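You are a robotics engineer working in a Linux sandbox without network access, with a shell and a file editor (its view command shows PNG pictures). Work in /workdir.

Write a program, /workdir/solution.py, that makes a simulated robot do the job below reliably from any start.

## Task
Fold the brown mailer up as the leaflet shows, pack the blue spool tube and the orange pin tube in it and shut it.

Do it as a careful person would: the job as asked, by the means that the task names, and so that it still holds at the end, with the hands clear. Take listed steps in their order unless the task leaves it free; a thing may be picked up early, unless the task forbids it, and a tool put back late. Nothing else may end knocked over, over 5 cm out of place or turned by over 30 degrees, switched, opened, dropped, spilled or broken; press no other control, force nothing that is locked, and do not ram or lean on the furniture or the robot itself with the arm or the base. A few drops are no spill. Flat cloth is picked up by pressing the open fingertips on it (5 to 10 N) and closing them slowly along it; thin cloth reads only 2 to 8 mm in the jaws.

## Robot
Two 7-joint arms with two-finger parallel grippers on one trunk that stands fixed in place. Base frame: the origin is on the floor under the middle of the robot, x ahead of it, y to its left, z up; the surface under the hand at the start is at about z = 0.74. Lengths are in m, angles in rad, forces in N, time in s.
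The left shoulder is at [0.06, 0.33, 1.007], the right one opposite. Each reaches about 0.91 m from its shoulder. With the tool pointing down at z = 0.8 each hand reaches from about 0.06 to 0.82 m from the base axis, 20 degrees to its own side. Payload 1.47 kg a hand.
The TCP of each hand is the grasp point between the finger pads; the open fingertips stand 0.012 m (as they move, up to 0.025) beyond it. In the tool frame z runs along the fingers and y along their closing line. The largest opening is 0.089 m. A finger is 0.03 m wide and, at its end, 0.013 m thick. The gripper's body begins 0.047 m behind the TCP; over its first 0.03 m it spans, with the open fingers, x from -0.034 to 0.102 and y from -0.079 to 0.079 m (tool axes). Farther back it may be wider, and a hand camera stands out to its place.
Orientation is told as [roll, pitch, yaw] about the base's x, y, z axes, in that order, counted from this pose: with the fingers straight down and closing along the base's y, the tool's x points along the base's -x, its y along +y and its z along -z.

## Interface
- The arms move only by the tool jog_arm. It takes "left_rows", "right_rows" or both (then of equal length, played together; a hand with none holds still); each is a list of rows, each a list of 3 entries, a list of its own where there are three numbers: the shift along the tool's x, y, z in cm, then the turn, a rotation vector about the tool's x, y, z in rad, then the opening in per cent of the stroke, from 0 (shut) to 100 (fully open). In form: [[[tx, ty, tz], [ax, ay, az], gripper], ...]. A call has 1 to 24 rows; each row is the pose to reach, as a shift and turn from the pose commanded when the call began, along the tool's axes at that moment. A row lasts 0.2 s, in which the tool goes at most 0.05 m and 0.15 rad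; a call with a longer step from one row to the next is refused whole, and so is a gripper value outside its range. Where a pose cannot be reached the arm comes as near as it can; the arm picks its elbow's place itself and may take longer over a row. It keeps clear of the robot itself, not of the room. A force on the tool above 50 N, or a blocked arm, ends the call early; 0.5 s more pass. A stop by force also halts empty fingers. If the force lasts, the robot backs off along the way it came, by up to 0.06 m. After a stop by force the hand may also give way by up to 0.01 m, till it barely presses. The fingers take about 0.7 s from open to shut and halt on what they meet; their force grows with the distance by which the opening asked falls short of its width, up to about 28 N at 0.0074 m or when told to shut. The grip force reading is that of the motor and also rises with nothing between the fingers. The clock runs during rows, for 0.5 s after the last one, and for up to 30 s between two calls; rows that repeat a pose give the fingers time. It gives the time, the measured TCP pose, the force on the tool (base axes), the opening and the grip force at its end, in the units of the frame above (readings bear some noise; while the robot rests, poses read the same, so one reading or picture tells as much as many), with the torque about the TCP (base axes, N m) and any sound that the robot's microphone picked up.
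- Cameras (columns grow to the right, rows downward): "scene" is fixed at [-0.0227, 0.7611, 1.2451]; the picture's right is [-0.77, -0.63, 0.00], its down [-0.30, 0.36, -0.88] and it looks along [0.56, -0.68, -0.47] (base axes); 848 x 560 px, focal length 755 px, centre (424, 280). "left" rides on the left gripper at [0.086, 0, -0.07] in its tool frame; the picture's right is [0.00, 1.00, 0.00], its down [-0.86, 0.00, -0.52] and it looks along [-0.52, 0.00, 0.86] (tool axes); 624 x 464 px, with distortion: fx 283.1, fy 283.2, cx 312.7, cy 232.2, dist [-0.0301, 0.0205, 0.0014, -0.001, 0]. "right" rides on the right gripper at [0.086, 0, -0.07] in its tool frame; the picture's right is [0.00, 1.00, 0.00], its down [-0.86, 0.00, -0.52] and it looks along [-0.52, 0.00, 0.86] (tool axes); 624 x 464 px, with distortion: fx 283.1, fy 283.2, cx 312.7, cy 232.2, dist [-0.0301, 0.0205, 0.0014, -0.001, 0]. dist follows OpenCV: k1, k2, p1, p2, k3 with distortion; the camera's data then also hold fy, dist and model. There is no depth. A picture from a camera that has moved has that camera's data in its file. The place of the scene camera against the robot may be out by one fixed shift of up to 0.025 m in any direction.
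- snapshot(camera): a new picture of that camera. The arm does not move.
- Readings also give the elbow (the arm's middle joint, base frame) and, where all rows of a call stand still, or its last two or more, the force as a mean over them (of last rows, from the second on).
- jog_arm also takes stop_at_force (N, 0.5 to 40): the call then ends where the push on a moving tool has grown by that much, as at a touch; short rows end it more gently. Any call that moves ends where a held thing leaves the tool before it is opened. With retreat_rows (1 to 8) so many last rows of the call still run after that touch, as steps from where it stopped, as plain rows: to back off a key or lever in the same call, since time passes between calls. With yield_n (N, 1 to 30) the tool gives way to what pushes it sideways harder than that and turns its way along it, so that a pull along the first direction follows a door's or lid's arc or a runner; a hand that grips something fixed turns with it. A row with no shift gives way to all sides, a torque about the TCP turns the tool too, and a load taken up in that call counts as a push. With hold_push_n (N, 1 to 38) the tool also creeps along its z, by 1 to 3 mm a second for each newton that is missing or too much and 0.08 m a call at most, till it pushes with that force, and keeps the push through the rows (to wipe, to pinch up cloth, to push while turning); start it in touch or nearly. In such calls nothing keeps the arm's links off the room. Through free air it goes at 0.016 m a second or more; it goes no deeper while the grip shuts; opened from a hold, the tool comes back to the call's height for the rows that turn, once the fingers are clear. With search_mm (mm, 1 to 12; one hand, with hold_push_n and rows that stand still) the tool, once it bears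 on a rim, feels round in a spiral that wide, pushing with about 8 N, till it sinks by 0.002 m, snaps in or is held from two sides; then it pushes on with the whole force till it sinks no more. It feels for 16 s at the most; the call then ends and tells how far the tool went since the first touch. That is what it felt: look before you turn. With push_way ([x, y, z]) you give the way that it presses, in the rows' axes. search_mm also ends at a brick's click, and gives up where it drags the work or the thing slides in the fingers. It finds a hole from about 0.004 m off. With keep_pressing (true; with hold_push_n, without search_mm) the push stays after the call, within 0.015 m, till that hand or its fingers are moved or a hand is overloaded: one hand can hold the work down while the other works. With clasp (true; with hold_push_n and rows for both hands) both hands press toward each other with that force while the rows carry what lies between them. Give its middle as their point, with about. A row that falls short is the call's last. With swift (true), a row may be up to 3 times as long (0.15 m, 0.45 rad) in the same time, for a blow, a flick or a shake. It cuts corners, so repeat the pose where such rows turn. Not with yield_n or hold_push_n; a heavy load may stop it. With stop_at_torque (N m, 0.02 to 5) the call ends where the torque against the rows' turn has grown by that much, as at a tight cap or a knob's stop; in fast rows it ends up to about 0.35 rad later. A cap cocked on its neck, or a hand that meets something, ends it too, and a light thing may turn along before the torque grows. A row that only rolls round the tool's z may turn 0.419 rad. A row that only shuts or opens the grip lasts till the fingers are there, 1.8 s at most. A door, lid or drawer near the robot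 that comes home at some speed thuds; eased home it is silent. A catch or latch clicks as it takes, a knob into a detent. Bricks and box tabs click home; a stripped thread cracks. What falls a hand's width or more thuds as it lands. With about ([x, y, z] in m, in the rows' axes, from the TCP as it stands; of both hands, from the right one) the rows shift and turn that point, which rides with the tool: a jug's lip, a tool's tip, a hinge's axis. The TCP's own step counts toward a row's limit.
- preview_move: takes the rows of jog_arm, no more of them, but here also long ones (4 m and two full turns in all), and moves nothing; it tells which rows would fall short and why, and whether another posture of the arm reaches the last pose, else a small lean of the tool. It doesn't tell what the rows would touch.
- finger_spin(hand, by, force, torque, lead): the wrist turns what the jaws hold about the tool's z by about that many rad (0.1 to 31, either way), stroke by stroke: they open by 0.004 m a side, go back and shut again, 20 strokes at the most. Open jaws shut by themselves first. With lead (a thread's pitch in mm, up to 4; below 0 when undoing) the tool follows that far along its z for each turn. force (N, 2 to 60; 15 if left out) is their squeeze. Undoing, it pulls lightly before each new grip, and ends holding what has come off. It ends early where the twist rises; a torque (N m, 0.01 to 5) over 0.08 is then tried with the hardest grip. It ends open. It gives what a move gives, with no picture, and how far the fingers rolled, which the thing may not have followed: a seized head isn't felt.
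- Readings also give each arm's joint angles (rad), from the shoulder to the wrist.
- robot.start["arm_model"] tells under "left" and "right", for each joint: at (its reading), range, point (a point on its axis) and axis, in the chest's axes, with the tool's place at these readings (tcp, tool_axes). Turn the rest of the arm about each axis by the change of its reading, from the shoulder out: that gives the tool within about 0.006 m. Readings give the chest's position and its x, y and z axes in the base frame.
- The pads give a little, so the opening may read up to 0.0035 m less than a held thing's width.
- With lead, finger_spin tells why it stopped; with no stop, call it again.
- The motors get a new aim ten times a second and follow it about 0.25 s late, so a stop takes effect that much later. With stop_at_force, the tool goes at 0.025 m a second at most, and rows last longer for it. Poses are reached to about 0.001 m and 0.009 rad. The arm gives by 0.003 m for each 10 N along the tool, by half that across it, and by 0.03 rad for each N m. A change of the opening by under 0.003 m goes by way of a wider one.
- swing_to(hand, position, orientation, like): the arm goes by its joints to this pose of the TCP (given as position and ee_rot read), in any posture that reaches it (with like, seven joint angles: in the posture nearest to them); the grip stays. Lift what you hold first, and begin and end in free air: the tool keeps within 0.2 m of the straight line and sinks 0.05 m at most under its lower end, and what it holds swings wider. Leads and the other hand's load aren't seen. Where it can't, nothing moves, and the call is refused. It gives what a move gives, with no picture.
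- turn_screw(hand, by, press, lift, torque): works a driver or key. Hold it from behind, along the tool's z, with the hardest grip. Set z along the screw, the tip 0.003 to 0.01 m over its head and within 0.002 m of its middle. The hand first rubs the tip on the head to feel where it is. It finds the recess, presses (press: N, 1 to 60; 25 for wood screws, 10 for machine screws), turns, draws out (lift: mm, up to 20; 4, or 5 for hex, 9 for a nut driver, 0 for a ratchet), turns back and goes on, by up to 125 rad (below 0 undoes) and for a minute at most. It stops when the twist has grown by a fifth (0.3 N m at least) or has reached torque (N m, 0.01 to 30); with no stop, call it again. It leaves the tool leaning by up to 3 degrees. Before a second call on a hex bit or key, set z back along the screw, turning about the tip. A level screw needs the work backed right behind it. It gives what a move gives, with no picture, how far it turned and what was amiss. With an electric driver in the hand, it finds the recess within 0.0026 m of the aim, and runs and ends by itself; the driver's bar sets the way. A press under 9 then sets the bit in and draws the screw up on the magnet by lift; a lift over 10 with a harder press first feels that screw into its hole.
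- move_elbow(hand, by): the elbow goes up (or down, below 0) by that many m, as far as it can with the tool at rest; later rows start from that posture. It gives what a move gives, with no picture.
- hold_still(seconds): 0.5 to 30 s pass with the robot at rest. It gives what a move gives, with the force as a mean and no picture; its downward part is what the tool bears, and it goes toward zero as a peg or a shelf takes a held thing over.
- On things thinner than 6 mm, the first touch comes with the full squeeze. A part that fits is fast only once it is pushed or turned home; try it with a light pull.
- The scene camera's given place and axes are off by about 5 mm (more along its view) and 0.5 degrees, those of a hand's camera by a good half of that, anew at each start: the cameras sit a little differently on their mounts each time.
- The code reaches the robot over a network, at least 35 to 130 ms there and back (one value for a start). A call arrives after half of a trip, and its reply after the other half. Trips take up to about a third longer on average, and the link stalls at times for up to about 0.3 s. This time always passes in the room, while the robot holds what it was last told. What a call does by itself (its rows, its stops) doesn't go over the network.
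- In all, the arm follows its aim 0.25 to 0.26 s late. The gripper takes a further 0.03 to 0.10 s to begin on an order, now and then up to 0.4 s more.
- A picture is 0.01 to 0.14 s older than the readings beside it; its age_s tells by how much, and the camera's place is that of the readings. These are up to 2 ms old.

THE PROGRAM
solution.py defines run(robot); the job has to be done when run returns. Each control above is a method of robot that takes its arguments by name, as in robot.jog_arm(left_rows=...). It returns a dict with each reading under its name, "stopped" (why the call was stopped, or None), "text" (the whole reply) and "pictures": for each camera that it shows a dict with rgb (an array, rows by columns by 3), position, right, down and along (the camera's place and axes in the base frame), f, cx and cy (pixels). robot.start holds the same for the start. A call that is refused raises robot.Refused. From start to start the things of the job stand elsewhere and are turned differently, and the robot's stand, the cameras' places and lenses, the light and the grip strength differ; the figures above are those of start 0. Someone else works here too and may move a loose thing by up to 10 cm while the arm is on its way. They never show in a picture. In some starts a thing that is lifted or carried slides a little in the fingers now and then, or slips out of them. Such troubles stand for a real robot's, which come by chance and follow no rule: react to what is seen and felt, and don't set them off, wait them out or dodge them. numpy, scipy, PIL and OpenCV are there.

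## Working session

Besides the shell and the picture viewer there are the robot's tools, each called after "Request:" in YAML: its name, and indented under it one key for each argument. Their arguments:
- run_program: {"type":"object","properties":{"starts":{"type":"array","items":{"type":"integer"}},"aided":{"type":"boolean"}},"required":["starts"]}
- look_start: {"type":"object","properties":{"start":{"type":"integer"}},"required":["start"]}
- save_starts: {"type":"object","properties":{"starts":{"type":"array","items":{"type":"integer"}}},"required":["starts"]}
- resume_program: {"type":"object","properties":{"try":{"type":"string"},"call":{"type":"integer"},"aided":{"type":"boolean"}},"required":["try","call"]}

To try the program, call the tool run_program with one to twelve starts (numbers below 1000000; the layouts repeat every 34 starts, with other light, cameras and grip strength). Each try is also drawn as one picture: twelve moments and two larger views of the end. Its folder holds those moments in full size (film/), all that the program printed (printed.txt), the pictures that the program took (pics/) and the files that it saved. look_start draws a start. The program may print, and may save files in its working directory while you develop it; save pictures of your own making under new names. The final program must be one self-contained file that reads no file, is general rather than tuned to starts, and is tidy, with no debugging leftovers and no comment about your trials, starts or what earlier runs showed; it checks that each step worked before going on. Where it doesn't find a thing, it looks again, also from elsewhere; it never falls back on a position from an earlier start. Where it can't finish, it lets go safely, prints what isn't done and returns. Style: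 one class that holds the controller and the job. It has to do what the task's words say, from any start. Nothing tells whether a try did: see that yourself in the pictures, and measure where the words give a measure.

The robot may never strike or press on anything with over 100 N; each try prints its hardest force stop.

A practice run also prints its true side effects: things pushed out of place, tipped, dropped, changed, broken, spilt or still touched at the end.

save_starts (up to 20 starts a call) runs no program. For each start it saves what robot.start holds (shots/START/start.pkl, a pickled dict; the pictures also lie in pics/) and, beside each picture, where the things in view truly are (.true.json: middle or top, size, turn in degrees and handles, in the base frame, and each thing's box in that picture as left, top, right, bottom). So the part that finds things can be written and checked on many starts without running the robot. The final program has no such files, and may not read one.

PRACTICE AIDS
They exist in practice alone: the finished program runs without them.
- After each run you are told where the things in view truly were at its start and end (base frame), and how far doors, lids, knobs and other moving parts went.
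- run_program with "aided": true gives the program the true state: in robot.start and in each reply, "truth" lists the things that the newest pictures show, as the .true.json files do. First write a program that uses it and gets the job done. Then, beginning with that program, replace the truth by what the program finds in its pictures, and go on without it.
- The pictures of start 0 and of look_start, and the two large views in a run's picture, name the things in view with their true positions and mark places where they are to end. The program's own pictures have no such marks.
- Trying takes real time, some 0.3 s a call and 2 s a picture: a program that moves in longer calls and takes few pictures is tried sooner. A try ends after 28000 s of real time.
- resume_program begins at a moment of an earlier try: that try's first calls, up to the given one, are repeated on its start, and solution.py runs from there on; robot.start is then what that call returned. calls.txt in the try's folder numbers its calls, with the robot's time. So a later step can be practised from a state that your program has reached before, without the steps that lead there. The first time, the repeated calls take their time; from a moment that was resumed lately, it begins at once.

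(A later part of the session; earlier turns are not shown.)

```bash
cd /workdir; cat src/f_fold.py
```

```text
    # The front and back walls

    def on_floor(self, angle):
        """The shut fingers on the floor, when that is turned up by angle about the back wall's crease."""
        point = vec(-15, 51.5, HALF) + turn_x(-angle) @ vec(0, -33, HALF)
        return touching(point, turn_x(-angle) @ UP, (0, 0.45 * angle), 90)

    def crease_back(self):
        """Hold the back wall down, lift the floor by its overhanging end, then press the floor flat again."""
        def lift(angle, bite=0):
            return hook(51.5, 161.4, angle, np.interp(angle, (15, 50), (14, 28)), bite)

        if self.holder:
            self.holder = None
            self.back_off(self.worker)
        if not self.at_home(2):
            self.lay_out()
        hold = touching((15, 88, 3), UP, (0, 22), 90)
        self.reach(assist=moved(lift(0), 30, -12, 120))
        self.reach(raised(hold, 90))
        self.move([raised(hold, 40), raised(hold, 8)], [moved(lift(0), 0, -12, 50), moved(lift(0), 0, -12)], hold=1)
        self.move(raised(hold, -6), speed=6, hold=3)
        self.bear_down(self.worker, 18)
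        self.move(assist=lift(0, 3), speed=6, hold=1)
        self.move(assist=[lift(angle, 3) for angle in (5, 10, 15, 20, 30, 40, 50, 62, 75, 88, 100)], speed=20, hold=1)
        self.wait(4.5)
        self.move(assist=[lift(angle) for angle in (85, 70, 55, 42)] + [moved(lift(42), y=-35)])
        self.move([raised(hold, 15), moved(self.on_floor(48), 0, 6, 6)], moved(lift(42), y=-55))
        self.move([self.on_floor(angle) for angle in (48, 36, 24, 12, 0)], speed=8)
        self.move(raised(self.on_floor(0), -7), pose((70, -115, 140), (0, -20), 270), speed=12, hold=1)
        self.holder = self.worker

    def fold_front(self):
        """Hook the front wall from under the table's edge and bend it well over, so that it springs back upright."""
        def lift(angle, depth=14, bite=0):
            over = max(0, angle - 90)
            return hook(-51.5, 58.4, angle, depth, bite, 38 + 0.15 * over, 27 + 0.22 * over)

        if not self.holder:
            self.reach(raised(self.on_floor(0), 130))
            self.move(raised(self.on_floor(0), 10), speed=20, hold=1)
            self.move(raised(self.on_floor(0), -5), speed=6, hold=3)
            self.holder = self.worker
        self.bear_down(self.worker, 14)
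        start = max(0, self.fold("front") - 4)
        self.reach(assist=moved(lift(start), 30, -15, 110))
        self.move(assist=[moved(lift(start), 0, -15, 50), moved(lift(start), 0, -12)], hold=1)
        self.move(assist=lift(start, bite=5), speed=6, hold=1)
        self.move(assist=[lift(a, bite=6 - a / 10) for a in (10, 20, 30, 45, 60) if a > start]
                  + [lift(a, 12) for a in (75, 90, 105, 120, 135, 144)], speed=12, hold=2)
        self.wait(8)
        self.move(assist=[lift(120), lift(95), lift(78), moved(lift(78), 0, -10, 10), moved(lift(78), 80, -10, 65)])

    def fold_back(self):
        """Hold a side panel down and push the back wall, with the lid on it, up and well over."""
        def push(angle, radius, depth=0, x=15, lean=8):
            return mirrored_in_y(hook(-51.5, radius, angle, depth, 0, x, lean))

        def lift(angle, depth=56):
            return push(angle, 210.5, depth, -35 + 0.7 * (angle - 44), -4 + 0.23 * max(0, angle - 62))

        start = self.fold("back") + 2
        hold = touching((170, -5, 3), UP, (15, 0), 0)
        behind = moved(lift(start, 52), y=14)
        above = raised(behind, 78) - vec(0, 0, 0, 0, 8, 0, 0)
        if self.holder:
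            self.holder = None
            self.move([raised(self.pose_of(self.worker), 110), pose((-35, 120, 185), (0, -10), 90), above])
        else:
            self.reach(moved(above, -150))
            self.move(above)
        self.reach(assist=pose((170, -15, 110), (15, 0), 0))
        self.move(behind, raised(hold, 8), hold=1)
        self.move(assist=raised(hold, -6), speed=6, hold=3)
        self.bear_down(self.helper, 15)
        self.move([lift(a) for a in (start, 52, 62, 74, 80, 90, 100, 114) if a >= start], speed=25, hold=1)
        self.move([push(117, 120), push(120, 70)], speed=15, hold=1)
        self.move([push(a, 70) for a in (128, 136, 146, 156)], speed=8, hold=2)
        self.wait(8)
        away = moved(push(92, 150), 0, 30, 10)
        self.move([push(140, 70), push(125, 70), push(112, 80), push(108, 150), push(92, 150), away])
        self.move([moved(away, -90, 0, 30), pose((-215, 60, 170), (0, 0), 90)], raised(hold, 110))
        for side in HANDS:
            self.state[self.panel(f"{side} back ear") + 2] = -13

    def raise_walls(self):
        self.move(*(opened(self.pose_of(hand), 0) for hand in HANDS))
        self.crease("back", self.crease_back, 46, 25, "right")
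        self.crease("front", self.fold_front, 82, 74, "right")
        self.crease("back", self.fold_back, 90, 85, *HANDS)

    def pinching(self):
        return 1 < self.gap(self.helper) < 7

    def hold_front(self):
        """Pinch the front wall with the helping hand and bear down on it; higher up once the box is full."""
        x, z, lean = (30, 36, 5) if min(self.fold(f"{side} outer") for side in HANDS) > 70 else (45, 16, 12)

        def grip(gap=0, y=0):
            return pose((x, y - 51.5, z), (lean, 0), 0, gap)

        def step():
            wide = grip(36, -np.clip(45 * cos(self.fold("front")), -5, 9))
            self.reach(assist=moved(wide, 70, -10, 125 - z))
            self.move(assist=[moved(wide, 15, 0, 90 - z), moved(wide, 13, 0, 75 - z), wide], speed=25, hold=1)
            self.move(assist=[grip(20, -1), grip()], speed=5, hold=3)
            if not self.pinching():
                raise Setback("the fingers missed the wall")
            self.move(assist=raised(grip(), -4), speed=6, hold=2)
            self.holder = self.helper

        self.achieve("the front wall cannot be gripped", lambda: self.holder, step,
                     lambda: self.look(self.worker, guesses=({"front": 90}, {})))

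    def release_front(self):
        loose = opened(raised(self.pose_of(self.helper), 4), 24)
        self.move(assist=[opened(loose, 0), loose], hold=2)
        over = moved(loose, 0.2 * (78 - loose[2]), 0, 78 - loose[2])
        self.move(assist=[over, pose((130, -70, 115), (5, 0), 0, 24), pose((200, -50, 140), (5, 0), 0)], speed=30)
        self.holder = None

    def slide_to(self, place):
        """Slide the mailer by its held front wall, unless it stands about there."""
        if (abs(self.state[:3] - place) < (25, 15, 6)).all():
            return
        grip = self.pose_of(self.helper)
        self.move(assist=raised(grip, 6))
        self.state[:3] = place
        self.move(assist=raised(grip, 6), speed=12, turn_rate=2.5)
        self.move(assist=grip, speed=6, hold=1)
        self.look(self.worker)

    # The ears

    def back_ear(self, angle, height, radius, wall=85):
        """A point on the outer face of the back ear, and the normal there."""
        axes = turn_x(wall) @ turn_y(angle)
        return vec(-85, 51.5, HALF) + axes @ vec(-radius, height, -HALF), -axes[:, 2]

    def crease_back_ear(self):
        """Break the back ear's crease from behind, low down, so that the wall does not go with it."""
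        def push(angle):
            def at(*values):
                return np.interp(angle, (0, 30, 55, 90, 125), values)

            lean, spin = (at(-36, -42, -36, -40, -44), at(24, 4, -8, -17, -17)), at(186, 212, 205, 180, 180)
            if angle > 40:
                return touching(*self.back_ear(angle, at(0, 0, 16, 23, 26), at(0, 0, 42, 37, 37), at(0, 0, 90, 86, 86)),
                                lean, spin)
            point = self.back_ear(angle, at(17, 16, 16, 0, 0), 43, at(85, 88, 88, 0, 0))[0]
            return pose(point, lean, spin, contact=(FINGER, -12.7, -5))

        behind = moved(push(0), y=12 - 43 * sin(min(0, self.fold("back ear"))))
        self.reach(pose((-230, 20, 130), (-10, 0), 170))
        self.move([moved(behind, -45, 0, 60), moved(behind, -25, 0, 5), behind], hold=1)
        self.move([push(a) for a in (0, 10, 20, 30, 40, 55, 70, 85, 100, 116)], speed=12, hold=12)
        self.move([push(a) for a in (100, 80, 62)] + [moved(push(62), -30, 0, 30), pose((-200, -10, 125), (-5, 0), 180)])

    def press_back_ear(self):
        """Bend the back ear far over with an upright finger, so that it stays square."""
        def push(angle):
            return touching(*self.back_ear(angle, 13, 27), (1, np.interp(angle, (60, 120), (-26, -21))), -75)

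        start = np.clip(self.fold("back ear") + 4, 50, 80)
        before = moved(push(start), -8, -4)
        self.reach(pose((-170, -10, 110), (0, -10), -75))
        self.move([moved(before, -5, -25, 60), before], hold=1)
        self.move([push(a) for a in (start + 8, 90, 110, 130, 145, 158)], speed=12, hold=6)
        self.wait(5)
        self.move([push(130), push(105), push(85), moved(push(85), -10), moved(push(85), -12, -25, 60),
                   pose((-170, -15, 115), (-5, -10), -60)])

    def square_back(self):
        """Push the back wall by the lid's wing until it is upright, yet leaves the side panel room to pass the wing."""
        def wall():
            return self.fold("back") + max(0, self.fold("lid"))

        def push(y):
            return pose((-122, y, 112), (-22, 0), 0)

        def step():
            start, end = (108, 62) if wall() < 90 else (10, 43)
            self.reach(pose((-190, 10, 120), (-15, 0), 0))
            self.move([moved(push(start), -68, 0, 8), push(start)])
            self.move(push(end), speed=15, hold=3)
            self.move([push((start + end) / 2), moved(push(start), -78, 0, 8), pose((-200, 0, 130), (-15, 0), 0)])

        self.achieve(None, lambda: self.fold("back") >= 85 and wall() < 92.5, step,
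                     lambda: self.look(self.worker, guesses=({"back": 88},)), 2)

    def fold_front_ear(self):
        def push(angle):
            axes = turn_z(-angle)
            return touching(vec(-85, -52, 34) + axes @ vec(-30, -HALF, 0), -axes[:, 1],
                            (-14, np.interp(angle, (20, 90), (0, -15))), 175)

        start = np.clip(self.fold("front ear") - 5, 0, 70)
        before = moved(push(start), -14 * sin(start), -14 * cos(start))
        self.reach(pose((-190, -30, 115), (-10, 0), 175))
        self.move([raised(before, 50), before], hold=1)
        self.move([push(a) for a in (start, 20, 40, 60, 80, 100, 120, 140, 158) if a >= start], speed=15, hold=16)
        self.move([push(a) for a in (135, 110, 85, 70)] + [moved(push(70), -20, -10, 45),
                                                          pose((-190, -30, 115), (-10, 0), 175)])

    # The side walls

    def lift_side(self):
        """Roll the blank on its far side, get a finger under the side panel and crease it."""
        def lift(angle, depth, bite=0):
            axes = turn_y(angle)
            end = vec(-88.3, -22, HALF) + axes @ vec(bite - 123.3, 0, -HALF)
            way = vec(-sin(35), 0, cos(35)) if angle < 55 else -axes[:, 0]
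            return pose(end - depth * way, (-35, 0), 0, contact=(FINGER, 0, 0))

        down = self.pose_of(self.helper)
        level = raised(down, 4)
        roll, pivot = (7.5, 88) if self.fold(f"{self.helper} outer") > 45 else (5.3, 212)
        rolled = np.r_[vec(pivot, 0, 0) + turn_y(roll) @ (level[:3] - (pivot, 0, 0)), level[3] + roll, level[4:]]
        under = raised(lift(0, 15, 4), 33)
        self.reach(pose((-220, -10, 110), (-20, 0), 0))
        self.move([moved(under, -20, 10, 50), moved(under, -25)], [level, rolled], hold=1)
        try:
            self.move(under, speed=8, hold=1)
            self.move([lift(25, 15, 5), lift(35, 15, 5), lift(40, 17, 5)], [(level + rolled) / 2, level, down],
                      speed=8, hold=4)
        except Setback:
            self.move(assist=down, speed=8)
            raise
        self.move([lift(a, 20, 3) for a in (50, 60, 75, 85, 96)], speed=20, hold=10)
        self.move([lift(a, 20) for a in (70, 50, 42)] + [moved(lift(42, 20), -14), moved(lift(42, 20), -16, 0, 70)])

    def roll_side(self):
        """Stand the outer wall up, roll the inner wall over the ears and squeeze it until its tab clicks in."""
        def behind_end(outer, top, depth=16):
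            def along(angle):
                return vec(-cos(angle), 0, sin(angle))

            total = outer + top
            normal = vec(-sin(total), 0, -cos(total))
            spin, gap = np.interp(total, (46, 90, 180), (-52, -62, -82)), np.interp(top, (30, 90), (30, 62))
            end = vec(-88.3, -4, HALF) + 59 * along(outer) + 6.7 * along(outer + top / 2) + 57.6 * along(total)
            if total < 90:
                finger = touching(end + HALF * normal - depth * UP, vec(-1, 0, 0), (0, 0), spin)
            else:
                finger = touching(end + HALF * normal - depth * along(total), normal, (0, 0), spin)
            return opened(moved(finger, gap / 2 * sin(spin), -gap / 2 * cos(spin)), gap)

        def jaws(z, gap, outside=-89.5):
            return pose((outside + gap / 2, -8, z), (0, 0), -90, gap)

        start = np.clip(self.fold("outer"), 35, 58)
        before = moved(behind_end(start, 0, 24), -18)
        self.reach(moved(before, 0, 0, 70))
        self.move([moved(before, -5, 0, 30), before])
        self.move([behind_end(start, 0, 24), behind_end(60, 0, 21), behind_end(75, 0, 18), behind_end(90, 0)],
                  speed=20, hold=3)
        self.move([behind_end(91, top) for top in (15, 30, 45, 60, 75, 90)], speed=10, hold=5)
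        self.move([jaws(44, 54, -93), jaws(27, 43)], speed=8, hold=3)
        self.move([jaws(19, 32), jaws(18, 26)], speed=4, hold=3)
        self.move([jaws(19, 18), jaws(20, 10), opened(jaws(20, 10), 0)], speed=3, hold=4)
        self.move(opened(jaws(20, 10), 5.5), hold=4)
        self.move([opened(jaws(z, 10), 5.5) for z in (10, 5)], speed=4, hold=4)
        self.move([opened(jaws(16, 10), 5.5), opened(jaws(16, 10), 24), opened(jaws(76, 10), 24)])
        top = pose((-84, -8, 62), (0, 0), -90)
        self.move([raised(top, 14), raised(top, 8)], hold=2)
        self.move(raised(top, -8), speed=3, hold=3)
        self.move([raised(top, 20), moved(top, -80, 0, 60)])

    def build_side(self, side):
        """Fold in both ears of one side and lock its double wall over them."""
        self.side = side
        self.hold_front()
        self.slide_to(self.stand)
        self.crease("back ear", self.crease_back_ear, 65, 42)
        self.crease("back ear", self.press_back_ear, 91, 78)
        self.square_back()
        self.crease("front ear", self.fold_front_ear, 91, 78)
        self.crease("outer", self.lift_side, 46, 30)
        self.square_back()
        shapes = [dict(zip(("outer", "top", "inner"), angles)) for angles in ((90, 90, 90), (51, 54, 40), (48, 0, 0))]
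        self.achieve(f"the {side} wall does not lock", lambda: self.fold("outer") > 78, self.roll_side,
                     lambda: self.look(self.worker, guesses=shapes))
        for name in ("outer", "top", "inner", "front ear", "back ear"):
            self.state[self.panel(name) + 2] = 90
        if side == "right":
            self.stand = vec(-20, max(490, self.edge + 100), 0)
            self.slide_to(self.stand)
        self.release_front()
        self.look(*HANDS)

    # The lid

    def fold_wing(self):
        """Bend a wing of the upright lid far over, so that it stays square."""
        def push(angle):
            def at(*values):
                return np.interp(angle, (0, 30, 60, 90, 130, 165), values)

            axes = turn_z(angle)
            point = vec(-77, 51.5, 60.6 + at(47, 47, 50, 51, 51, 50)) + axes @ vec(-at(45, 45, 40, 38, 38, 38), HALF, 0)
            lean, spin = (at(-28, -34, -36, -40, -45, -45), at(18, 4, -6, -12, -18, -24)), at(186, 210, 200, 185, 180, 180)
            if angle <= 30:
                return pose(point, lean, spin, contact=(FINGER, -12.7, -5))
            return touching(point, axes[:, 1], lean, spin)

        behind = moved(push(0), y=14)
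        self.reach(pose((-200, 40, 150), (-15, 0), 180))
        self.move([moved(behind, -50, 0, 10), behind], hold=1)
        self.move([push(a) for a in (0, 10, 20, 30, 45, 60, 75, 90, 110, 130, 145, 160)], speed=12, hold=4)
        self.wait(5)
        self.move([push(135), push(110), push(88), moved(push(88), -60, 0, 30), pose((-200, 0, 160), (-10, 0), 180)])

    def crease_flap(self):
        """Pinch the tuck flap from the side and turn it forward: far enough to go in, but still springy."""
        lid = turn_x(self.fold("back") + self.fold("lid") - 90)

        def pinch(angle, gap=0, x=-54):
            point = vec(x, 51.5, 60.6) + lid @ (99.4 * UP + turn_x(angle) @ (31 * UP))
            return pose_from_axes(point, lid @ turn_x(angle) @ turn_y(-75) @ TOOL_DOWN, gap, 180 - 0.85 * angle)

        start = max(0, self.fold("flap"))
        self.reach(raised(pinch(start, x=-135), 15))
        self.move([pinch(start, 30, -110), pinch(start, 30)], hold=1)
        self.move([pinch(start, 15), pinch(start)], speed=5, hold=3)
        self.move([pinch(a) for a in (start, 15, 30, 45, 60, 75, 90, 108) if a >= start], turn_rate=4, hold=8)
        self.move([pinch(85), pinch(62), pinch(62, 24), pinch(62, 24, -135), pinch(62, 0, -165)])

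    def prepare_lid(self, side):
        self.side = side
        self.outlook = pose((-170, 0, 285), (-33, 0), 180)
        self.hold_front()
        self.slide_to(self.stand)
        if side == "left":
            self.crease("flap", self.crease_flap, 58, 48)
        self.crease("wing", self.fold_wing, 92, 80)
        self.release_front()
        self.look(*HANDS)

    def steady_box(self, press):
        """Bear down on the side wall with the helping hand, at the pose press."""
        self.reach(assist=moved(press, 80, 0, 70))
        self.move(assist=[moved(press, 10, 0, 30), raised(press, 5)], hold=1)
        self.move(assist=raised(press, -6), speed=5, hold=3)
        self.bear_down(self.helper, 18)

    def on_flap(self, lid, flap, radius=39):
        """Open jaws with the front finger on the flap, radius from its crease, and the rear one on the lid."""
        tilt = lid + flap - 90
        lean = (-12, np.interp(tilt, (-55, -5, 48, 85), (14, 4, -12, -19)))
        axes, normal, lid_normal = tool_axes(lean, 180), turn_x(tilt) @ UP, turn_x(lid - 90) @ UP
        inner = normal @ axes[:, 1] > 0
        point = (LID_HINGE + turn_x(lid) @ (99.4 * UP) + turn_x(tilt) @ vec(0, -radius - 7 * inner, HALF)
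                 + normal * FINGER * abs(normal @ axes[:, 0]) + 7 * inner * axes[:, 1])
        gap = 56
        if lid > 10:
            gap = (lid_normal @ (LID_HINGE - point) + np.interp(lid, (52, 62), (2, 0))
                   + FINGER * abs(lid_normal @ axes[:, 0])) / (lid_normal @ axes[:, 1])
        return pose(point, lean, 180, gap, (0, -gap / 2, 0))

    def press_lid(self, start, radius):
        """Push the lid home with the rear finger, radius from its hinge, and keep it there for a while."""
        def on_lid(lid):
            lean = (-12, np.interp(lid, (75, 82, 90, 94), (-15, -8, -2, 0)))
            lift = HALF + FINGER * abs(turn_x(lid - 90) @ UP @ tool_axes(lean, 180)[:, 0])
            return pose(LID_HINGE + turn_x(lid) @ vec(0, lift, radius), lean, 180, 52, (0, 26, 0))

        if self.pose_of(self.worker)[2] > 125:
            self.move([raised(on_lid(start), 50), raised(on_lid(start), 10)], hold=1)
        self.move([on_lid(lid) for lid in (start, 82, 90, 94, 97) if lid >= start], speed=4, hold=2)
        self.wait(6)
        self.move(raised(on_lid(90), 60), speed=8)

    def tuck_in(self):
        """Shut the lid with open jaws: the front finger folds the flap in while the rear one drives the lid."""
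        lid, flap = self.fold("back") + self.fold("lid") - 90, self.fold("flap")
        self.steady_box(pose((97, -8, 65), (20, 0), 0, 40))
        self.reach(pose((-170, 30, 240), (-10, 0), 180))
        if lid > 66:
            self.press_lid(lid, 70)
        else:
            above = self.on_flap(lid, flap)
            self.move([pose((-60, 40, 260), (-10, 0), 180), raised(above, 45), raised(above, 10)], hold=1)
            if lid < 20:
                self.move([above] + [self.on_flap(lid + 2, a) for a in (70, 80, 92, 106) if a > flap], speed=8, hold=3)
                self.move([self.on_flap(a, 108) for a in (15, 28, 40, 50) if a > lid], speed=8, hold=3)
            else:
                self.move([above] + [self.on_flap(54, a) for a in (70, 85, 100) if a > flap], speed=8, hold=3)
            self.move(self.on_flap(55, 114, 37), speed=6, hold=3)
            self.move([self.on_flap(59, 114, 36), self.on_flap(63, 114, 34)], speed=6, hold=3)
            last = self.on_flap(74, 103, 18)
            self.move([self.on_flap(68, 111, 27), last], speed=6, hold=3)
            self.press_lid(75, np.linalg.norm((last[:3] + tcp(last)[1][:, 1] * last[6] / 2 - LID_HINGE)[1:]))
        self.move(pose((-170, 0, 160), (0, 0), 180), [raised(self.pose_of(self.helper), 40), pose((190, 0, 160))])

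    def shut(self):
        """Shut the lid. Only from low down does a lid that stands just ajar show against the room."""
        def check():
            self.look(*HANDS, guesses=[{"lid": lid, "flap": flap} for lid, flap in shapes])
            if self.fold("lid") > 70:
                self.reach(pose((-190, 0, 135), (-45, 0), 180))
                self.track([self.view(self.worker)], [{"lid": lid} for lid in (91, 85, 78)])
                self.reach(self.outlook)

        self.side = "left"
        shapes = ((91, 88), (75, 102), (53, 65), (25, 55), (0, 50))
        self.achieve("the lid does not stay shut", lambda: self.fold("back") + self.fold("lid") > 175.5, self.tuck_in, check)

    # The job

    def stages(self):
        return [("find the things", self.survey),
                ("lay out the blank", self.lay_out),
                ("raise the front and back walls", self.raise_walls),
                ("lock the left wall", lambda: self.build_side("left")),
                ("lock the right wall", lambda: self.build_side("right")),
                ("pack the blue spool tube", lambda: self.pack(BLUE)),
                ("pack the orange pin tube", lambda: [self.pack(tube) for tube in (ORANGE, BLUE)]),
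                ("fold the right wing", lambda: self.prepare_lid("right")),
                ("fold the left wing and the flap", lambda: self.prepare_lid("left")),
                ("shut the lid", self.shut)]

    def run(self):
        stages = self.stages()
        for index, (_, stage) in enumerate(stages):
            try:
                stage()
            except (Unfinished, Setback, self.robot.Refused) as trouble:
                self.back_off(*HANDS)
                print(f"Stopped: {trouble}. Not done: {', '.join(name for name, _ in stages[index:])}.")
                return
        print("The mailer is folded, packed and shut.")


def run(robot):
    MailerJob(robot).run()
```

```bash
cd /workdir; sed -n '/# The tubes/,$p' src/e_lay.py; grep -n "    # " src/e_lay.py
```

```text
2:    # Finding the things and laying them out
185:    # Handling the tubes
```

```bash
cd /workdir; cat src/d_vis.py; cat src/b_model.py
```

```text
    # Seeing

    def view(self, camera, picture=None):
        """A picture as maps of colours, with the pixels that the robot leaves free."""
        picture = picture or self.robot.snapshot(camera=camera)["pictures"][camera]
        focal, centre = vec(picture["f"], picture.get("fy", picture["f"])), vec(picture["cx"], picture["cy"])
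        lens = np.array([[focal[0], 0, centre[0]], [0, focal[1], centre[1]], [0, 0, 1]])
        rgb = cv2.undistort(np.ascontiguousarray(picture["rgb"]), lens, vec(*picture.get("dist", [0] * 5)))
        tint = self.tint.setdefault(camera, card_tint(rgb))
        red, yellow, light = tints(rgb)
        red, yellow = red - tint[0], yellow - tint[1]
        axes = TO_ROOM @ np.array([picture[key] for key in ("right", "down", "along")]).T
        view = SimpleNamespace(camera=camera, focal=focal, centre=centre, red=red, yellow=yellow, light=light,
                               mount=(to_room(picture["position"]), Rotation.from_matrix(axes).as_matrix()))
        self.aim(view)
        view.card = ramp(red, -0.24, -0.04) * ramp(red, 0.3, 0.18)
        view.dark = ramp(cv2.morphologyEx(light, cv2.MORPH_BLACKHAT, np.ones((11, 11))), 0.05, 0.5)
        hidden = np.ones(red.shape, np.uint8)
        hidden[3:-3, 3:-3] = 0
        for shape in self.robot_shapes():
            outline = shadow(view, shape)
            if outline is not None:
                cv2.fillConvexPoly(hidden, outline, 1)
        view.free = 1 - cv2.dilate(hidden, np.ones((7, 7), np.uint8)).astype(np.float32)
        return view

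    def aim(self, view):
        """Place a view's camera where it was found to sit on its mount."""
        eye, axes = view.mount
        error = self.mounts[CAMERAS.index(view.camera)]
        view.eye, view.axes = eye + axes @ error[:3], axes @ turn(error[3:])

    def robot_shapes(self):
        ball = np.array([p / np.linalg.norm(p) for p in corners(*[(-1, 0, 1)] * 3) if p.any()])
        shapes = []
        for hand in HANDS:
            shapes += hand_shapes(self.measured(hand))
            tip, tool, joints, _ = forward(hand, self.reading[hand + "_joint angles"])
            chain = [to_room(p) for p in (SHOULDERS[hand] - 0.3 * UP, *joints[1:5], joints[6], tip - 0.15 * tool[:, 2])]
            for a, b, radius in zip(chain, chain[1:], (85, 85, 80, 75, 70, 52)):
                shapes.append(np.r_[a + radius * ball, b + radius * ball])
        return shapes

    def fit(self, views, state, slack, calibrate=False, reaches=(16, 12, 8, 5, 3, 2, 2)):
        """Fit the mailer's state to the views; slack tells how far each part of it may be off.

        Gives the state, a score of the edges found against those missed, and the share of the
        outline that was found. With calibrate the cameras' mounts are fitted too.
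        """
        size = len(state)
        start = np.r_[state, self.mounts.ravel()]
        known = block_diag(np.diag(slack ** -2.0), self.mounts_known + (0 if calibrate else 1e8) * np.eye(self.mounts.size))
        values = start.copy()
        for reach in reaches:
            frames = panel_frames(values[:size])
            matches = [match_edges(view, frames, reach) for view in views]
            rows = np.concatenate([edge_slopes(view, frames, match) for view, match in zip(views, matches)])
            offset, quality, grain, outline, shaded = (np.concatenate([getattr(match, key) for match in matches])
                                                       for key in ("offset", "quality", "grain", "outline", "shaded"))
            weight = np.where(shaded, 0.1, 0.2) * ramp(quality, 0.15, 0.5) / (0.5 + (0.6 / grain) ** 2)
            step = np.zeros(len(values))
            for _ in range(5):
                misfit = (offset - rows @ step) / (0.4 + 0.25 * reach / grain)
                weighted = rows.T * (weight / (1 + misfit ** 2) ** 2)
                normal = weighted @ rows + known
                step = np.linalg.solve(normal, weighted @ offset - known @ (values - start))
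            values += step
            self.mounts = values[size:].reshape(self.mounts.shape).copy()
            for view in views:
                self.aim(view)
        if calibrate:
            self.mounts_known = np.linalg.inv(np.linalg.inv(normal)[size:, size:])
        found = (quality > 0.25) & (abs(offset) < 1.2 + 1.2 / grain)
        return SimpleNamespace(state=values[:size], score=(found - 0.5 + 0.25 * (shaded & ~found)).sum(),
                               share=found[outline].sum() / (outline.sum() + 5))

    def search(self, views, state, spans, steps):
        """The state, shifted and turned within spans, whose panels best cover card in the views."""
        points = on_panels(panel_frames(np.r_[0, 0, 0, state[3:]]), MODEL.face_panel, MODEL.face)
        maps = [cv2.GaussianBlur((view.card - 0.6) * view.free, (0, 0), 2) for view in views]
        best = state[:3]
        for _ in range(2):
            xs, ys, yaws = (b + np.arange(-(a // s), a // s + 1) * s for b, a, s in zip(best, spans, steps))
            places = corners(xs, ys, (0,))
            scores = np.array([sum(sample(image, project(view, places[:, None] + points @ turn_z(yaw).T)[0]).sum(1)
                                   for view, image in zip(views, maps)) for yaw in yaws])
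            i, j = np.unravel_index(scores.argmax(), scores.shape)
            best = np.r_[places[j, :2], yaws[i]]
            spans, steps = vec(*steps) * 1.4, vec(*steps) / 3
        return np.r_[best[:2], wrap(best[2]), state[3:]]

    def track(self, views, guesses=({},), calibrate=False):
        """Update the mailer's state from views. The guesses say how its panels may have been folded."""
        last = self.state.copy()
        bent = abs(last[3:]) > 6
        bent[self.panel("lid") - 1] |= self.fold("back") > 60
        last[3:] *= bent
        slack = np.r_[10, 10, 4, np.where(bent, 5, 1.5)]
        slack[[self.panel(name) + 2 for name in guesses[0]]] = 20

        def variants(state):
            states = np.tile(state, (len(guesses), 1))
            for variant, guess in zip(states, guesses):
                variant[[self.panel(name) + 2 for name in guess]] = list(guess.values())
            return states

        for lost in (False, True):
            fits = [self.fit(views, self.search(views, state, (130, 130, 40), (26, 26, 13)) if lost else state, slack)
                    for state in variants(last)]
            rough = max(fits, key=lambda fit: fit.score).state
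            fits = [self.fit(views, state, slack, reaches=(4, 3, 2, 2)) for state in variants(rough)] + fits
            top = max(fit.score for fit in fits)
            best = next(fit for fit in fits if fit.score > top - 2)
            if best.share > 0.6:
                self.state = (self.fit(views, best.state, slack, True) if calibrate else best).state
                return
        raise Setback("the mailer is not to be seen")

    def look(self, *hands, guesses=({},), calibrate=False):
        """Find the mailer with these hands' cameras, each from its own side, and from higher up if that fails."""
        for height in (0, 70):
            for hand in hands:
                p = raised(self.outlook, height)
                self.swing(hand, carried(p if hand == "left" else mirrored(p), self.state[:2], self.state[2]))
            views = [self.view(camera) for camera in (*hands, "scene")]
            try:
                self.track(views, guesses, calibrate)
                return views
            except Setback as setback:
                trouble = str(setback)
        raise Unfinished(trouble)

    def tube_in(self, views, tube, perched=False):
        """The place of a tube in the views, or None."""
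        blobs = [blob for view in views for blob in tube_blobs(view, tube)
                 if self.sides[0] - 40 < blob.place[0] < self.sides[1] + 40 and self.edge - 60 < blob.place[1] < 1100]
        groups = [[b for b in blobs if np.linalg.norm(b.place - a.place) < 60 + 50 * perched] for a in blobs]
        if not groups:
            return None
        group = max(groups, key=lambda group: sum(min(blob.size, 1) for blob in group))
        largest = {id(blob.view): blob for blob in sorted(group, key=lambda blob: blob.size)}
        place, misfit = fit_tube(tube, list(largest.values()), panel_frames(self.state), perched)
        return place if misfit < 3 + 2 * perched else None

# The mailer: panels of card, each hinged to its parent along its own x axis

def both_halves(*half):
    return list(half) + [(-x, y) for x, y in half[::-1]]


def mailer_panels():
    """name: (parent, middle of the hinge on the parent, bearing of the hinge, outline)."""
    ear = [(3.3, 0), (3.3, 46), (6, 47.9), (40.5, 47.9), (54.6, 23), (56.4, 0)]
    wing = [(1.5, 0), (3, 8.5), (13.5, 25), (32, 41.7), (45, 49.8), (75.5, 49.8), (93, 0)]
    panels = {
        "floor": (None, (0, 0), 0, both_halves((88.3, -51.5), (88.3, 51.5))),
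        "front": ("floor", (0, -51.5), 180, both_halves((85, 0), (85, 58.4), (11, 58.4), (8, 52), (3, 48.4))),
        "back": ("floor", (0, 51.5), 0, both_halves((85, 0), (85, 59.1))),
        "lid": ("back", (0, 59.1), 0, both_halves((77, 0), (77, 99.4))),
        "flap": ("lid", (0, 99.4), 0, both_halves((71.8, 0), (71.6, 33), (66, 45.3), (55, 52.6))),
    }
    for side, k in (("left", -1), ("right", 1)):
        for name, parent, x, outline in (("front ear", "front", -85 * k, ear),
                                         ("back ear", "back", 85 * k, ear), ("wing", "lid", 77 * k, wing)):
            sign = -np.sign(x)
            panels[f"{side} {name}"] = (parent, (x, 0), 90 * sign, [(a * sign, b) for a, b in outline])
        panels[f"{side} outer"] = ("floor", (88.3 * k, 0), -90 * k, both_halves((52.8, 0), (52.8, 59)))
        panels[f"{side} top"] = (f"{side} outer", (0, 59), 0, both_halves((48.6, 0), (48.6, 6.7)))
        panels[f"{side} inner"] = (f"{side} top", (0, 6.7), 0, both_halves((48.4, 0), (45.6, 57.6), (10, 57.6), (7, 60.2)))
    return panels


def mailer_model():
    """The panels as masks, with points along their edges and over their faces."""
    panels = mailer_panels()
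    names = list(panels)
    masks = np.zeros((len(names), 400, 400), np.uint8)
    carries = np.eye(len(names), dtype=bool)
    edges, faces = [], []
    for index, (parent, _, _, outline) in enumerate(panels.values()):
        outline = np.array(outline, np.float32)
        if cv2.contourArea(outline, True) < 0:
            outline = outline[::-1]
        cv2.fillPoly(masks[index], [np.round((outline + (100, 80)) * 32).astype(np.int32)], 1, shift=4)
        if parent:
            carries[index] |= carries[names.index(parent)]
        for a, b in zip(outline, np.roll(outline, -1, 0)):
            length = np.linalg.norm(b - a)
            count = round(length / 6)
            edges += [(index, *(a + (b - a) * (i + 0.5) / count), *((b - a) / length)) for i in range(count)]
        faces += [(index, x, y) for x in range(-77, 78, 22) for y in range(-35, 100, 22)
                  if cv2.pointPolygonTest(outline, (x, y), True) > 4]
    edges, faces = np.array(edges), np.array(faces)
    return SimpleNamespace(panels=panels, names=names, masks=masks, carries=carries,
                           edge_panel=edges[:, 0].astype(int), edge=edges[:, 1:3], edge_way=edges[:, 3:],
                           face_panel=faces[:, 0].astype(int), face=faces[:, 1:])


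MODEL = mailer_model()


def panel_frames(state):
    """Origins and axes of all panels. A state is X, Y, yaw and the fold of each further panel."""
    origins, axes = [vec(state[0], state[1], HALF)], [turn_z(state[2])]
    for (parent, hinge, way, _), fold in zip(list(MODEL.panels.values())[1:], state[3:]):
        index = MODEL.names.index(parent)
        origins.append(origins[index] + axes[index][:, :2] @ hinge)
        axes.append(axes[index] @ turn_z(way) @ turn_x(fold))
    return np.array(origins), np.array(axes)


def on_panels(frames, panel, points):
    return frames[0][panel] + np.einsum("nij,nj->ni", frames[1][panel][:, :, :2], points)


def first_card(frames, eye, points):
    """Where the rays from eye to points first meet card, as a share of their length."""
    origins, axes = frames
    start = np.einsum("pji,pj->pi", axes, eye - origins)[:, None]
    way = (points - eye) @ axes
    first = np.full(len(points), np.inf)
    for face in (-HALF, HALF):
        share = (face - start[..., 2]) / (way[..., 2] + 1e-9)
        cell = np.clip((start[..., :2] + share[..., None] * way[..., :2] + (100, 80)) * 2 + 0.5, 0, 399).astype(int)
        met = MODEL.masks[np.arange(len(axes))[:, None], cell[..., 1], cell[..., 0]] & (share > 0)
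        first = np.minimum(first, np.where(met, share, np.inf).min(0))
    return first
```

```bash
cd /workdir; sed -n '185,$p' src/e_lay.py; sed -n '/^def tube_blobs/,$p' src/c_pics.py; grep -n "BLUE =\|ORANGE =" -A3 src/a_head.py src/c_pics.py
```

```text
    # Handling the tubes

    def find_tube(self, tube, views):
        """The place of a tube, from these views or else from further ones."""
        sign = np.sign(shoulder(tube.hand)[0])
        for x, y in ((300, 480), (150, 620), (350, 620), (50, 480), (None, None)):
            place = self.tube_in(views, tube)
            if place is not None:
                return place
            if x:
                self.jog({tube.hand: [raised(self.aimed[tube.hand], max(0, 260 - self.aimed[tube.hand][2]))]})
                self.swing(tube.hand, pose((sign * x, y, 290), (0, 0), 90 + 180 * sign))
                views = [self.view(camera) for camera in CAMERAS]
        raise Unfinished(f"the {tube.name} is not to be seen")

    def grip(self, tube, by_ends, gap, back=0):
        """The room pose that takes a tube by its sides or its ends, drawn back by so much along the fingers."""
        place, easy = self.tubes[tube.name], 53 if tube.hand == "left" else 127
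        lean = reaching_lean(tube.hand, place)
        spin = easy + wrap(place[2] + 90 * by_ends - easy, 180)
        axes = tool_axes(lean, spin)
        height = max(10, 6 + FINGER * abs(axes[2, 0]) + (gap / 2 + 7) * abs(axes[2, 1]))
        return pose(np.r_[place[:2], 13] + axes[:, 2] * ((height - 13) / axes[2, 2] - back), lean, spin, gap)

    def hemmed_in(self, tube, by_ends):
        """Whether the mailer is in the way of the hand that would take a tube."""
        edges = on_panels(panel_frames(self.state), MODEL.edge_panel, MODEL.edge)
        return min(clearance(self.grip(tube, by_ends, OPEN, back), edges[edges[:, 2] > 10]) for back in (0, 50, 100)) < 8

    def pick(self, tube, by_ends):
        """Take a tube from the table by its sides or its ends, and lift it. Gives the pose of the grip."""
        hand, width, wide = (tube.hand, tube.length, OPEN) if by_ends else (tube.hand, TUBE_WIDTH, 55)

        def above(distance):
            return self.grip(tube, by_ends, wide, distance)

        for distance in (120, 55, 55, 55):
            before = self.tubes[tube.name]
            if distance > 100 or np.linalg.norm((above(distance) - self.aimed[hand])[:6]) > 90:
                self.swing(hand, above(120))
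            self.jog({hand: [above(distance)]}, hold=1)
            self.tubes[tube.name] = self.find_tube(tube, [self.view(hand)])
            if self.fold("back") > 60 and self.hemmed_in(tube, by_ends):
                raise Setback("the box is in the way")
            if distance < 100 and np.linalg.norm(self.tubes[tube.name][:2] - before[:2]) < 6:
                break
        self.jog({hand: [above(26)]}, hold=1)
        self.jog({hand: [above(0)]}, stop_at_force=8)
        self.jog({hand: [self.grip(tube, by_ends, width - 8)]}, speed=4, hold=4)
        if abs(self.gap(hand) - width) > 4:
            raise Setback("the grip missed")
        held = self.aimed[hand]
        self.jog({hand: [raised(held, 65)]}, speed=20)
        return held

    def carry(self, tube, way, speed):
        """Take a held tube along a way of room poses."""
        self.jog({tube.hand: way}, speed=speed, hold=1)
        if self.gap(tube.hand) < way[-1][6] + 3:
            raise Setback("the tube slipped out")

    def set_down(self, tube, way, down, gap):
        """Lower a held tube along a way of room poses until it is down, and open to gap."""
        hand = tube.hand
        self.carry(tube, way, 20)
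        if self.touch(hand, down, 10) > 15:
            raise Setback("something is under the tube")
        self.jog({hand: [opened(self.aimed[hand], gap)]}, hold=3)

    def in_box(self, tube):
        """Points on a tube's edges, in the mailer's frame."""
        return (tube_points(tube, self.tubes[tube.name]) - np.r_[self.state[:2], 0]) @ turn_z(self.state[2])

    def inside(self, tube):
        return (abs(self.in_box(tube).mean(0)[:2]) < (84, 50)).all()

    def berth(self, tube):
        """The y at which a tube is to lie across the box: the blue one behind, the orange one before it."""
        return 11 if tube is BLUE else np.clip(self.in_box(BLUE)[:, 1].min() - 22, -27, -22)

    def stowed(self, tube):
        """Whether a tube leaves room for the lid, its wings and its flap, and for the tube that is to follow."""
        points = self.in_box(tube)
        front = -13 if tube is BLUE and not self.inside(ORANGE) else -44
        back = 56 if tube is BLUE else self.in_box(BLUE)[:, 1].min() + 7
        return ((-73, front, -20) < points).all() and (points < (73, back, 58)).all()

    def lay_in(self, tube):
        """Carry a tube from the table into the box."""
        gap, y = self.pick(tube, by_ends=tube is ORANGE)[6], self.berth(tube)
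        self.track([self.view(self.helper), self.view("scene")])
        if tube is BLUE:
            lean, spin, wide = (0, -24), 0, 33
            way = [(-245, 15, 80), (-165, -8, 100), (0, -17, 100), (0, -7, 70), (0, 6, 40), (0, y, 27)]
        else:
            lean, spin, wide = (0, -4), -90, OPEN
            way = [(-245, 5, 80), (-185, -22, 95), (0, y - 4, 95), (0, y - 3, 70), (0, y, 28), (0, y, 14)]
        way = [self.in_room(pose(point, lean, spin, gap)) for point in way]
        self.swing(tube.hand, way[0])
        self.carry(tube, way[1:3], 40)
        self.set_down(tube, way[3:5], way[5], wide)
        self.jog({tube.hand: [opened(p, wide) for p in way[3:1:-1]]}, speed=20)
        self.move(pose((-190, -40, 150), (0, 0), spin, wide))

    def make_room(self, tube):
        """Slide the box away from a tube that lies too close to it to be taken."""
        x = self.tubes[tube.name][0]
        self.side = "left" if x < self.stand[0] else "right"
        self.hold_front()
        try:
            self.slide_to(vec(x + 250 * np.sign(self.stand[0] - x), self.stand[1], 0))
        finally:
            self.release_front()

    def settle(self, tube):
        """Tip a tube that fell into the box off the wall, or slide it to its berth under a finger."""
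        axis = self.in_box(tube).reshape(5, 4, 3).mean(1)
        axis = axis[axis[:, 0].argsort()]
        berth = corners(np.linspace(-0.5, 0.5, 5) * tube.length, (self.berth(tube),), (16,))
        off = np.linalg.norm(axis - berth, axis=1)
        self.side = "left" if off[0] - off[-1] > 0.2 * axis[2, 0] else "right"
        if self.side == "right":
            axis = axis[::-1] * (-1, 1, 1)

        def finger(x, y, z):
            return touching((x, y, z), UP, (-6, -np.clip(0.55 * (y + 26), 0, 30)), -75)

        self.steady_box(pose((92, -36, 63), (28, -8), 0))
        self.reach(pose((-190, -30, 150), (-8, 0), -75))
        if axis[0, 2] > 52:
            y = np.clip(axis[0, 1], -36, 25)
            start = finger(min(axis[0, 0], -90) - 35, y, 66)
            self.move([raised(start, 60), start], hold=1)
            self.move(finger(-52, y, 66), speed=8, hold=1)
        else:
            x, y, z = *np.clip(axis[1, :2], (-48, -29), (0, 28)), 24
            self.move([finger(-60, y, 120), finger(x, y, 100), finger(x, y, 68)], hold=1)
            self.touch(self.worker, self.in_room(finger(x, y, z)), 5)
            self.bear_down(self.helper, 18)
            self.bear_down(self.worker, 8)
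            dx, dy, _ = 1.15 * (berth[1] - axis[1])
            self.move(self.pose_of(self.worker) + finger(x + dx, y + dy, z) - finger(x, y, z), speed=4, hold=2)
        self.move(raised(self.pose_of(self.worker), 80), speed=20)
        self.move(pose((-190, -30, 150), (-8, 0), -75), [raised(self.pose_of(self.helper), 40), pose((200, -40, 150))])

    def pack(self, tube):
        """Get a tube into its berth from wherever it lies."""
        def step():
            self.side = tube.hand
            if self.inside(tube):
                self.settle(tube)
            elif self.hemmed_in(tube, by_ends=tube is ORANGE):
                self.make_room(tube)
            else:
                self.lay_in(tube)

        def locate(other, views):
            found = False
            for perched in (False, True):
                place = self.tube_in(views, other, perched)
                if place is not None:
                    self.tubes[other.name], found = place, True
                    if self.stowed(other) or np.linalg.norm(place[:2] - self.state[:2]) > 200:
                        return
            if other is tube and not found:
                self.tubes[tube.name] = self.find_tube(tube, views)

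        def check():
            self.side = tube.hand
            views = self.look(*HANDS)
            self.move(pose((-100, -15, 130), (-10, -8), 0))
            views.append(self.view(tube.hand))
            self.move(self.outlook)
            for other in (BLUE, ORANGE):
                if other is tube or self.inside(other):
                    locate(other, views)

        self.achieve(f"the {tube.name} does not lie in the box", lambda: self.stowed(tube), step, check, 9)
def tube_blobs(view, tube):
    """Patches of a tube's colour in a view: their size against its own, place and outline."""
    mask = (tube.hue * (view.red + view.yellow) > tube.least) & (view.light > 3) & (view.free > 0)
    mask = cv2.morphologyEx(mask.astype(np.uint8), cv2.MORPH_CLOSE, np.ones((5, 5), np.uint8))
    blobs = []
    for contour in cv2.findContours(mask, cv2.RETR_EXTERNAL, cv2.CHAIN_APPROX_SIMPLE)[0]:
        hull = cv2.convexHull(contour)[:, 0].astype(np.float32)
        ray = view.axes @ np.r_[(vec(*cv2.minAreaRect(hull)[0]) - view.centre) / view.focal, 1]
        depth = (TUBE_WIDTH / 2 - view.eye[2]) / min(ray[2], -1e-3)
        size = cv2.contourArea(hull) * (depth / view.focal[0]) ** 2 / (tube.length * TUBE_WIDTH)
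        if 0.15 < size < 3.5 and cv2.contourArea(hull) > 60:
            blobs.append(SimpleNamespace(view=view, hull=hull, size=size, place=(view.eye + depth * ray)[:2]))
    return blobs


def fit_tube(tube, blobs, frames, perched):
    """The place of a tube from how far its patches extend in each direction, and the misfit.

    The tube lies flat on the table, unless it may be perched in or on the mailer.
    """
    angles = np.arange(0, 360, 15)
    ways = np.c_[cos(angles), sin(angles)]

    def misfit(values):
        place = np.r_[values, 0, 0][:5]
        points = tube_points(tube, place)
        errors = [[min(place[3], 0), place[3] / 8, place[4] / 12]]
        for blob in blobs:
            view = blob.view
            pixels, depth = project(view, points)
            grain = depth.mean() / view.focal[0]
            error = pixels @ ways.T - 0.5 - 1 / grain - (blob.hull @ ways.T).max(0)
            seen = (sample(view.free, pixels) > 0.99) & (first_card(frames, view.eye, points) > 0.97)
            errors.append(np.where(seen[:, None], error, np.minimum(error, 0)).max(0) / (1 + 0.5 / grain))
        return np.concatenate(errors)

    def best_of(starts):
        return min((least_squares(misfit, start, loss="soft_l1", max_nfev=25) for start in starts),
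                   key=lambda result: result.cost)

    middle = np.mean([blob.place for blob in blobs], 0)
    best = best_of(np.r_[middle, yaw] for yaw in range(0, 180, 45))
    if perched:
        best = best_of(np.r_[best.x, height, slope] for height, slope in ((3, 0), (29, 0), (3, 45), (3, -45)))
    return np.r_[best.x, 0, 0][:5], np.median(abs(best.fun))


# The table, as maps over GRID

def footprint(*outlines):
    cells = np.zeros(GRID.shape[:2], np.uint8)
    for outline in outlines:
        points = np.round((outline[:, :2] - GRID[0, 0, :2]) / CELL).astype(np.int32)
        cv2.fillConvexPoly(cells, cv2.convexHull(points), 1)
    return cells


def mailer_footprint(state):
    origins, axes = panel_frames(state)
    return footprint(*(origin + np.array(panel[3]) @ frame[:, :2].T
                       for origin, frame, panel in zip(origins, axes, MODEL.panels.values())))


def grown(cells, x, y):
    return cv2.dilate(cells, np.ones((2 * round(y / CELL) + 1, 2 * round(x / CELL) + 1), np.uint8))


def cells_showing(views, red, yellow):
    """The cells in which a view shows these tints, counted from the card's."""
    cells = np.zeros(GRID.shape[:2], np.uint8)
    for view in views:
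        colour = (abs(view.red - red) < 0.06) & (abs(view.yellow - yellow) < 0.08)
        colour = cv2.medianBlur(colour.astype(np.uint8), 5) * view.free
        cells |= sample(colour, project(view, GRID)[0]) > 0.5
    return cv2.morphologyEx(cells, cv2.MORPH_OPEN, np.ones((5, 5), np.uint8))

src/a_head.py:34:BLUE = SimpleNamespace(name="blue spool tube", length=110, hand="left", hue=-1, least=1.05)
src/a_head.py:35:ORANGE = SimpleNamespace(name="orange pin tube", length=82, hand="right", hue=1, least=0.45)
src/a_head.py-36-
src/a_head.py-37-SHOULDERS = {"left": np.array([0.06, 0.33, 1.007]), "right": np.array([0.06, -0.33, 1.007])}
src/a_head.py-38-LINKS = np.array([[0, 0, 0], [0, 0, 0], [0, 0, 0.293], [0.0525, 0, 0], [-0.0775, 0, 0.3425],
```

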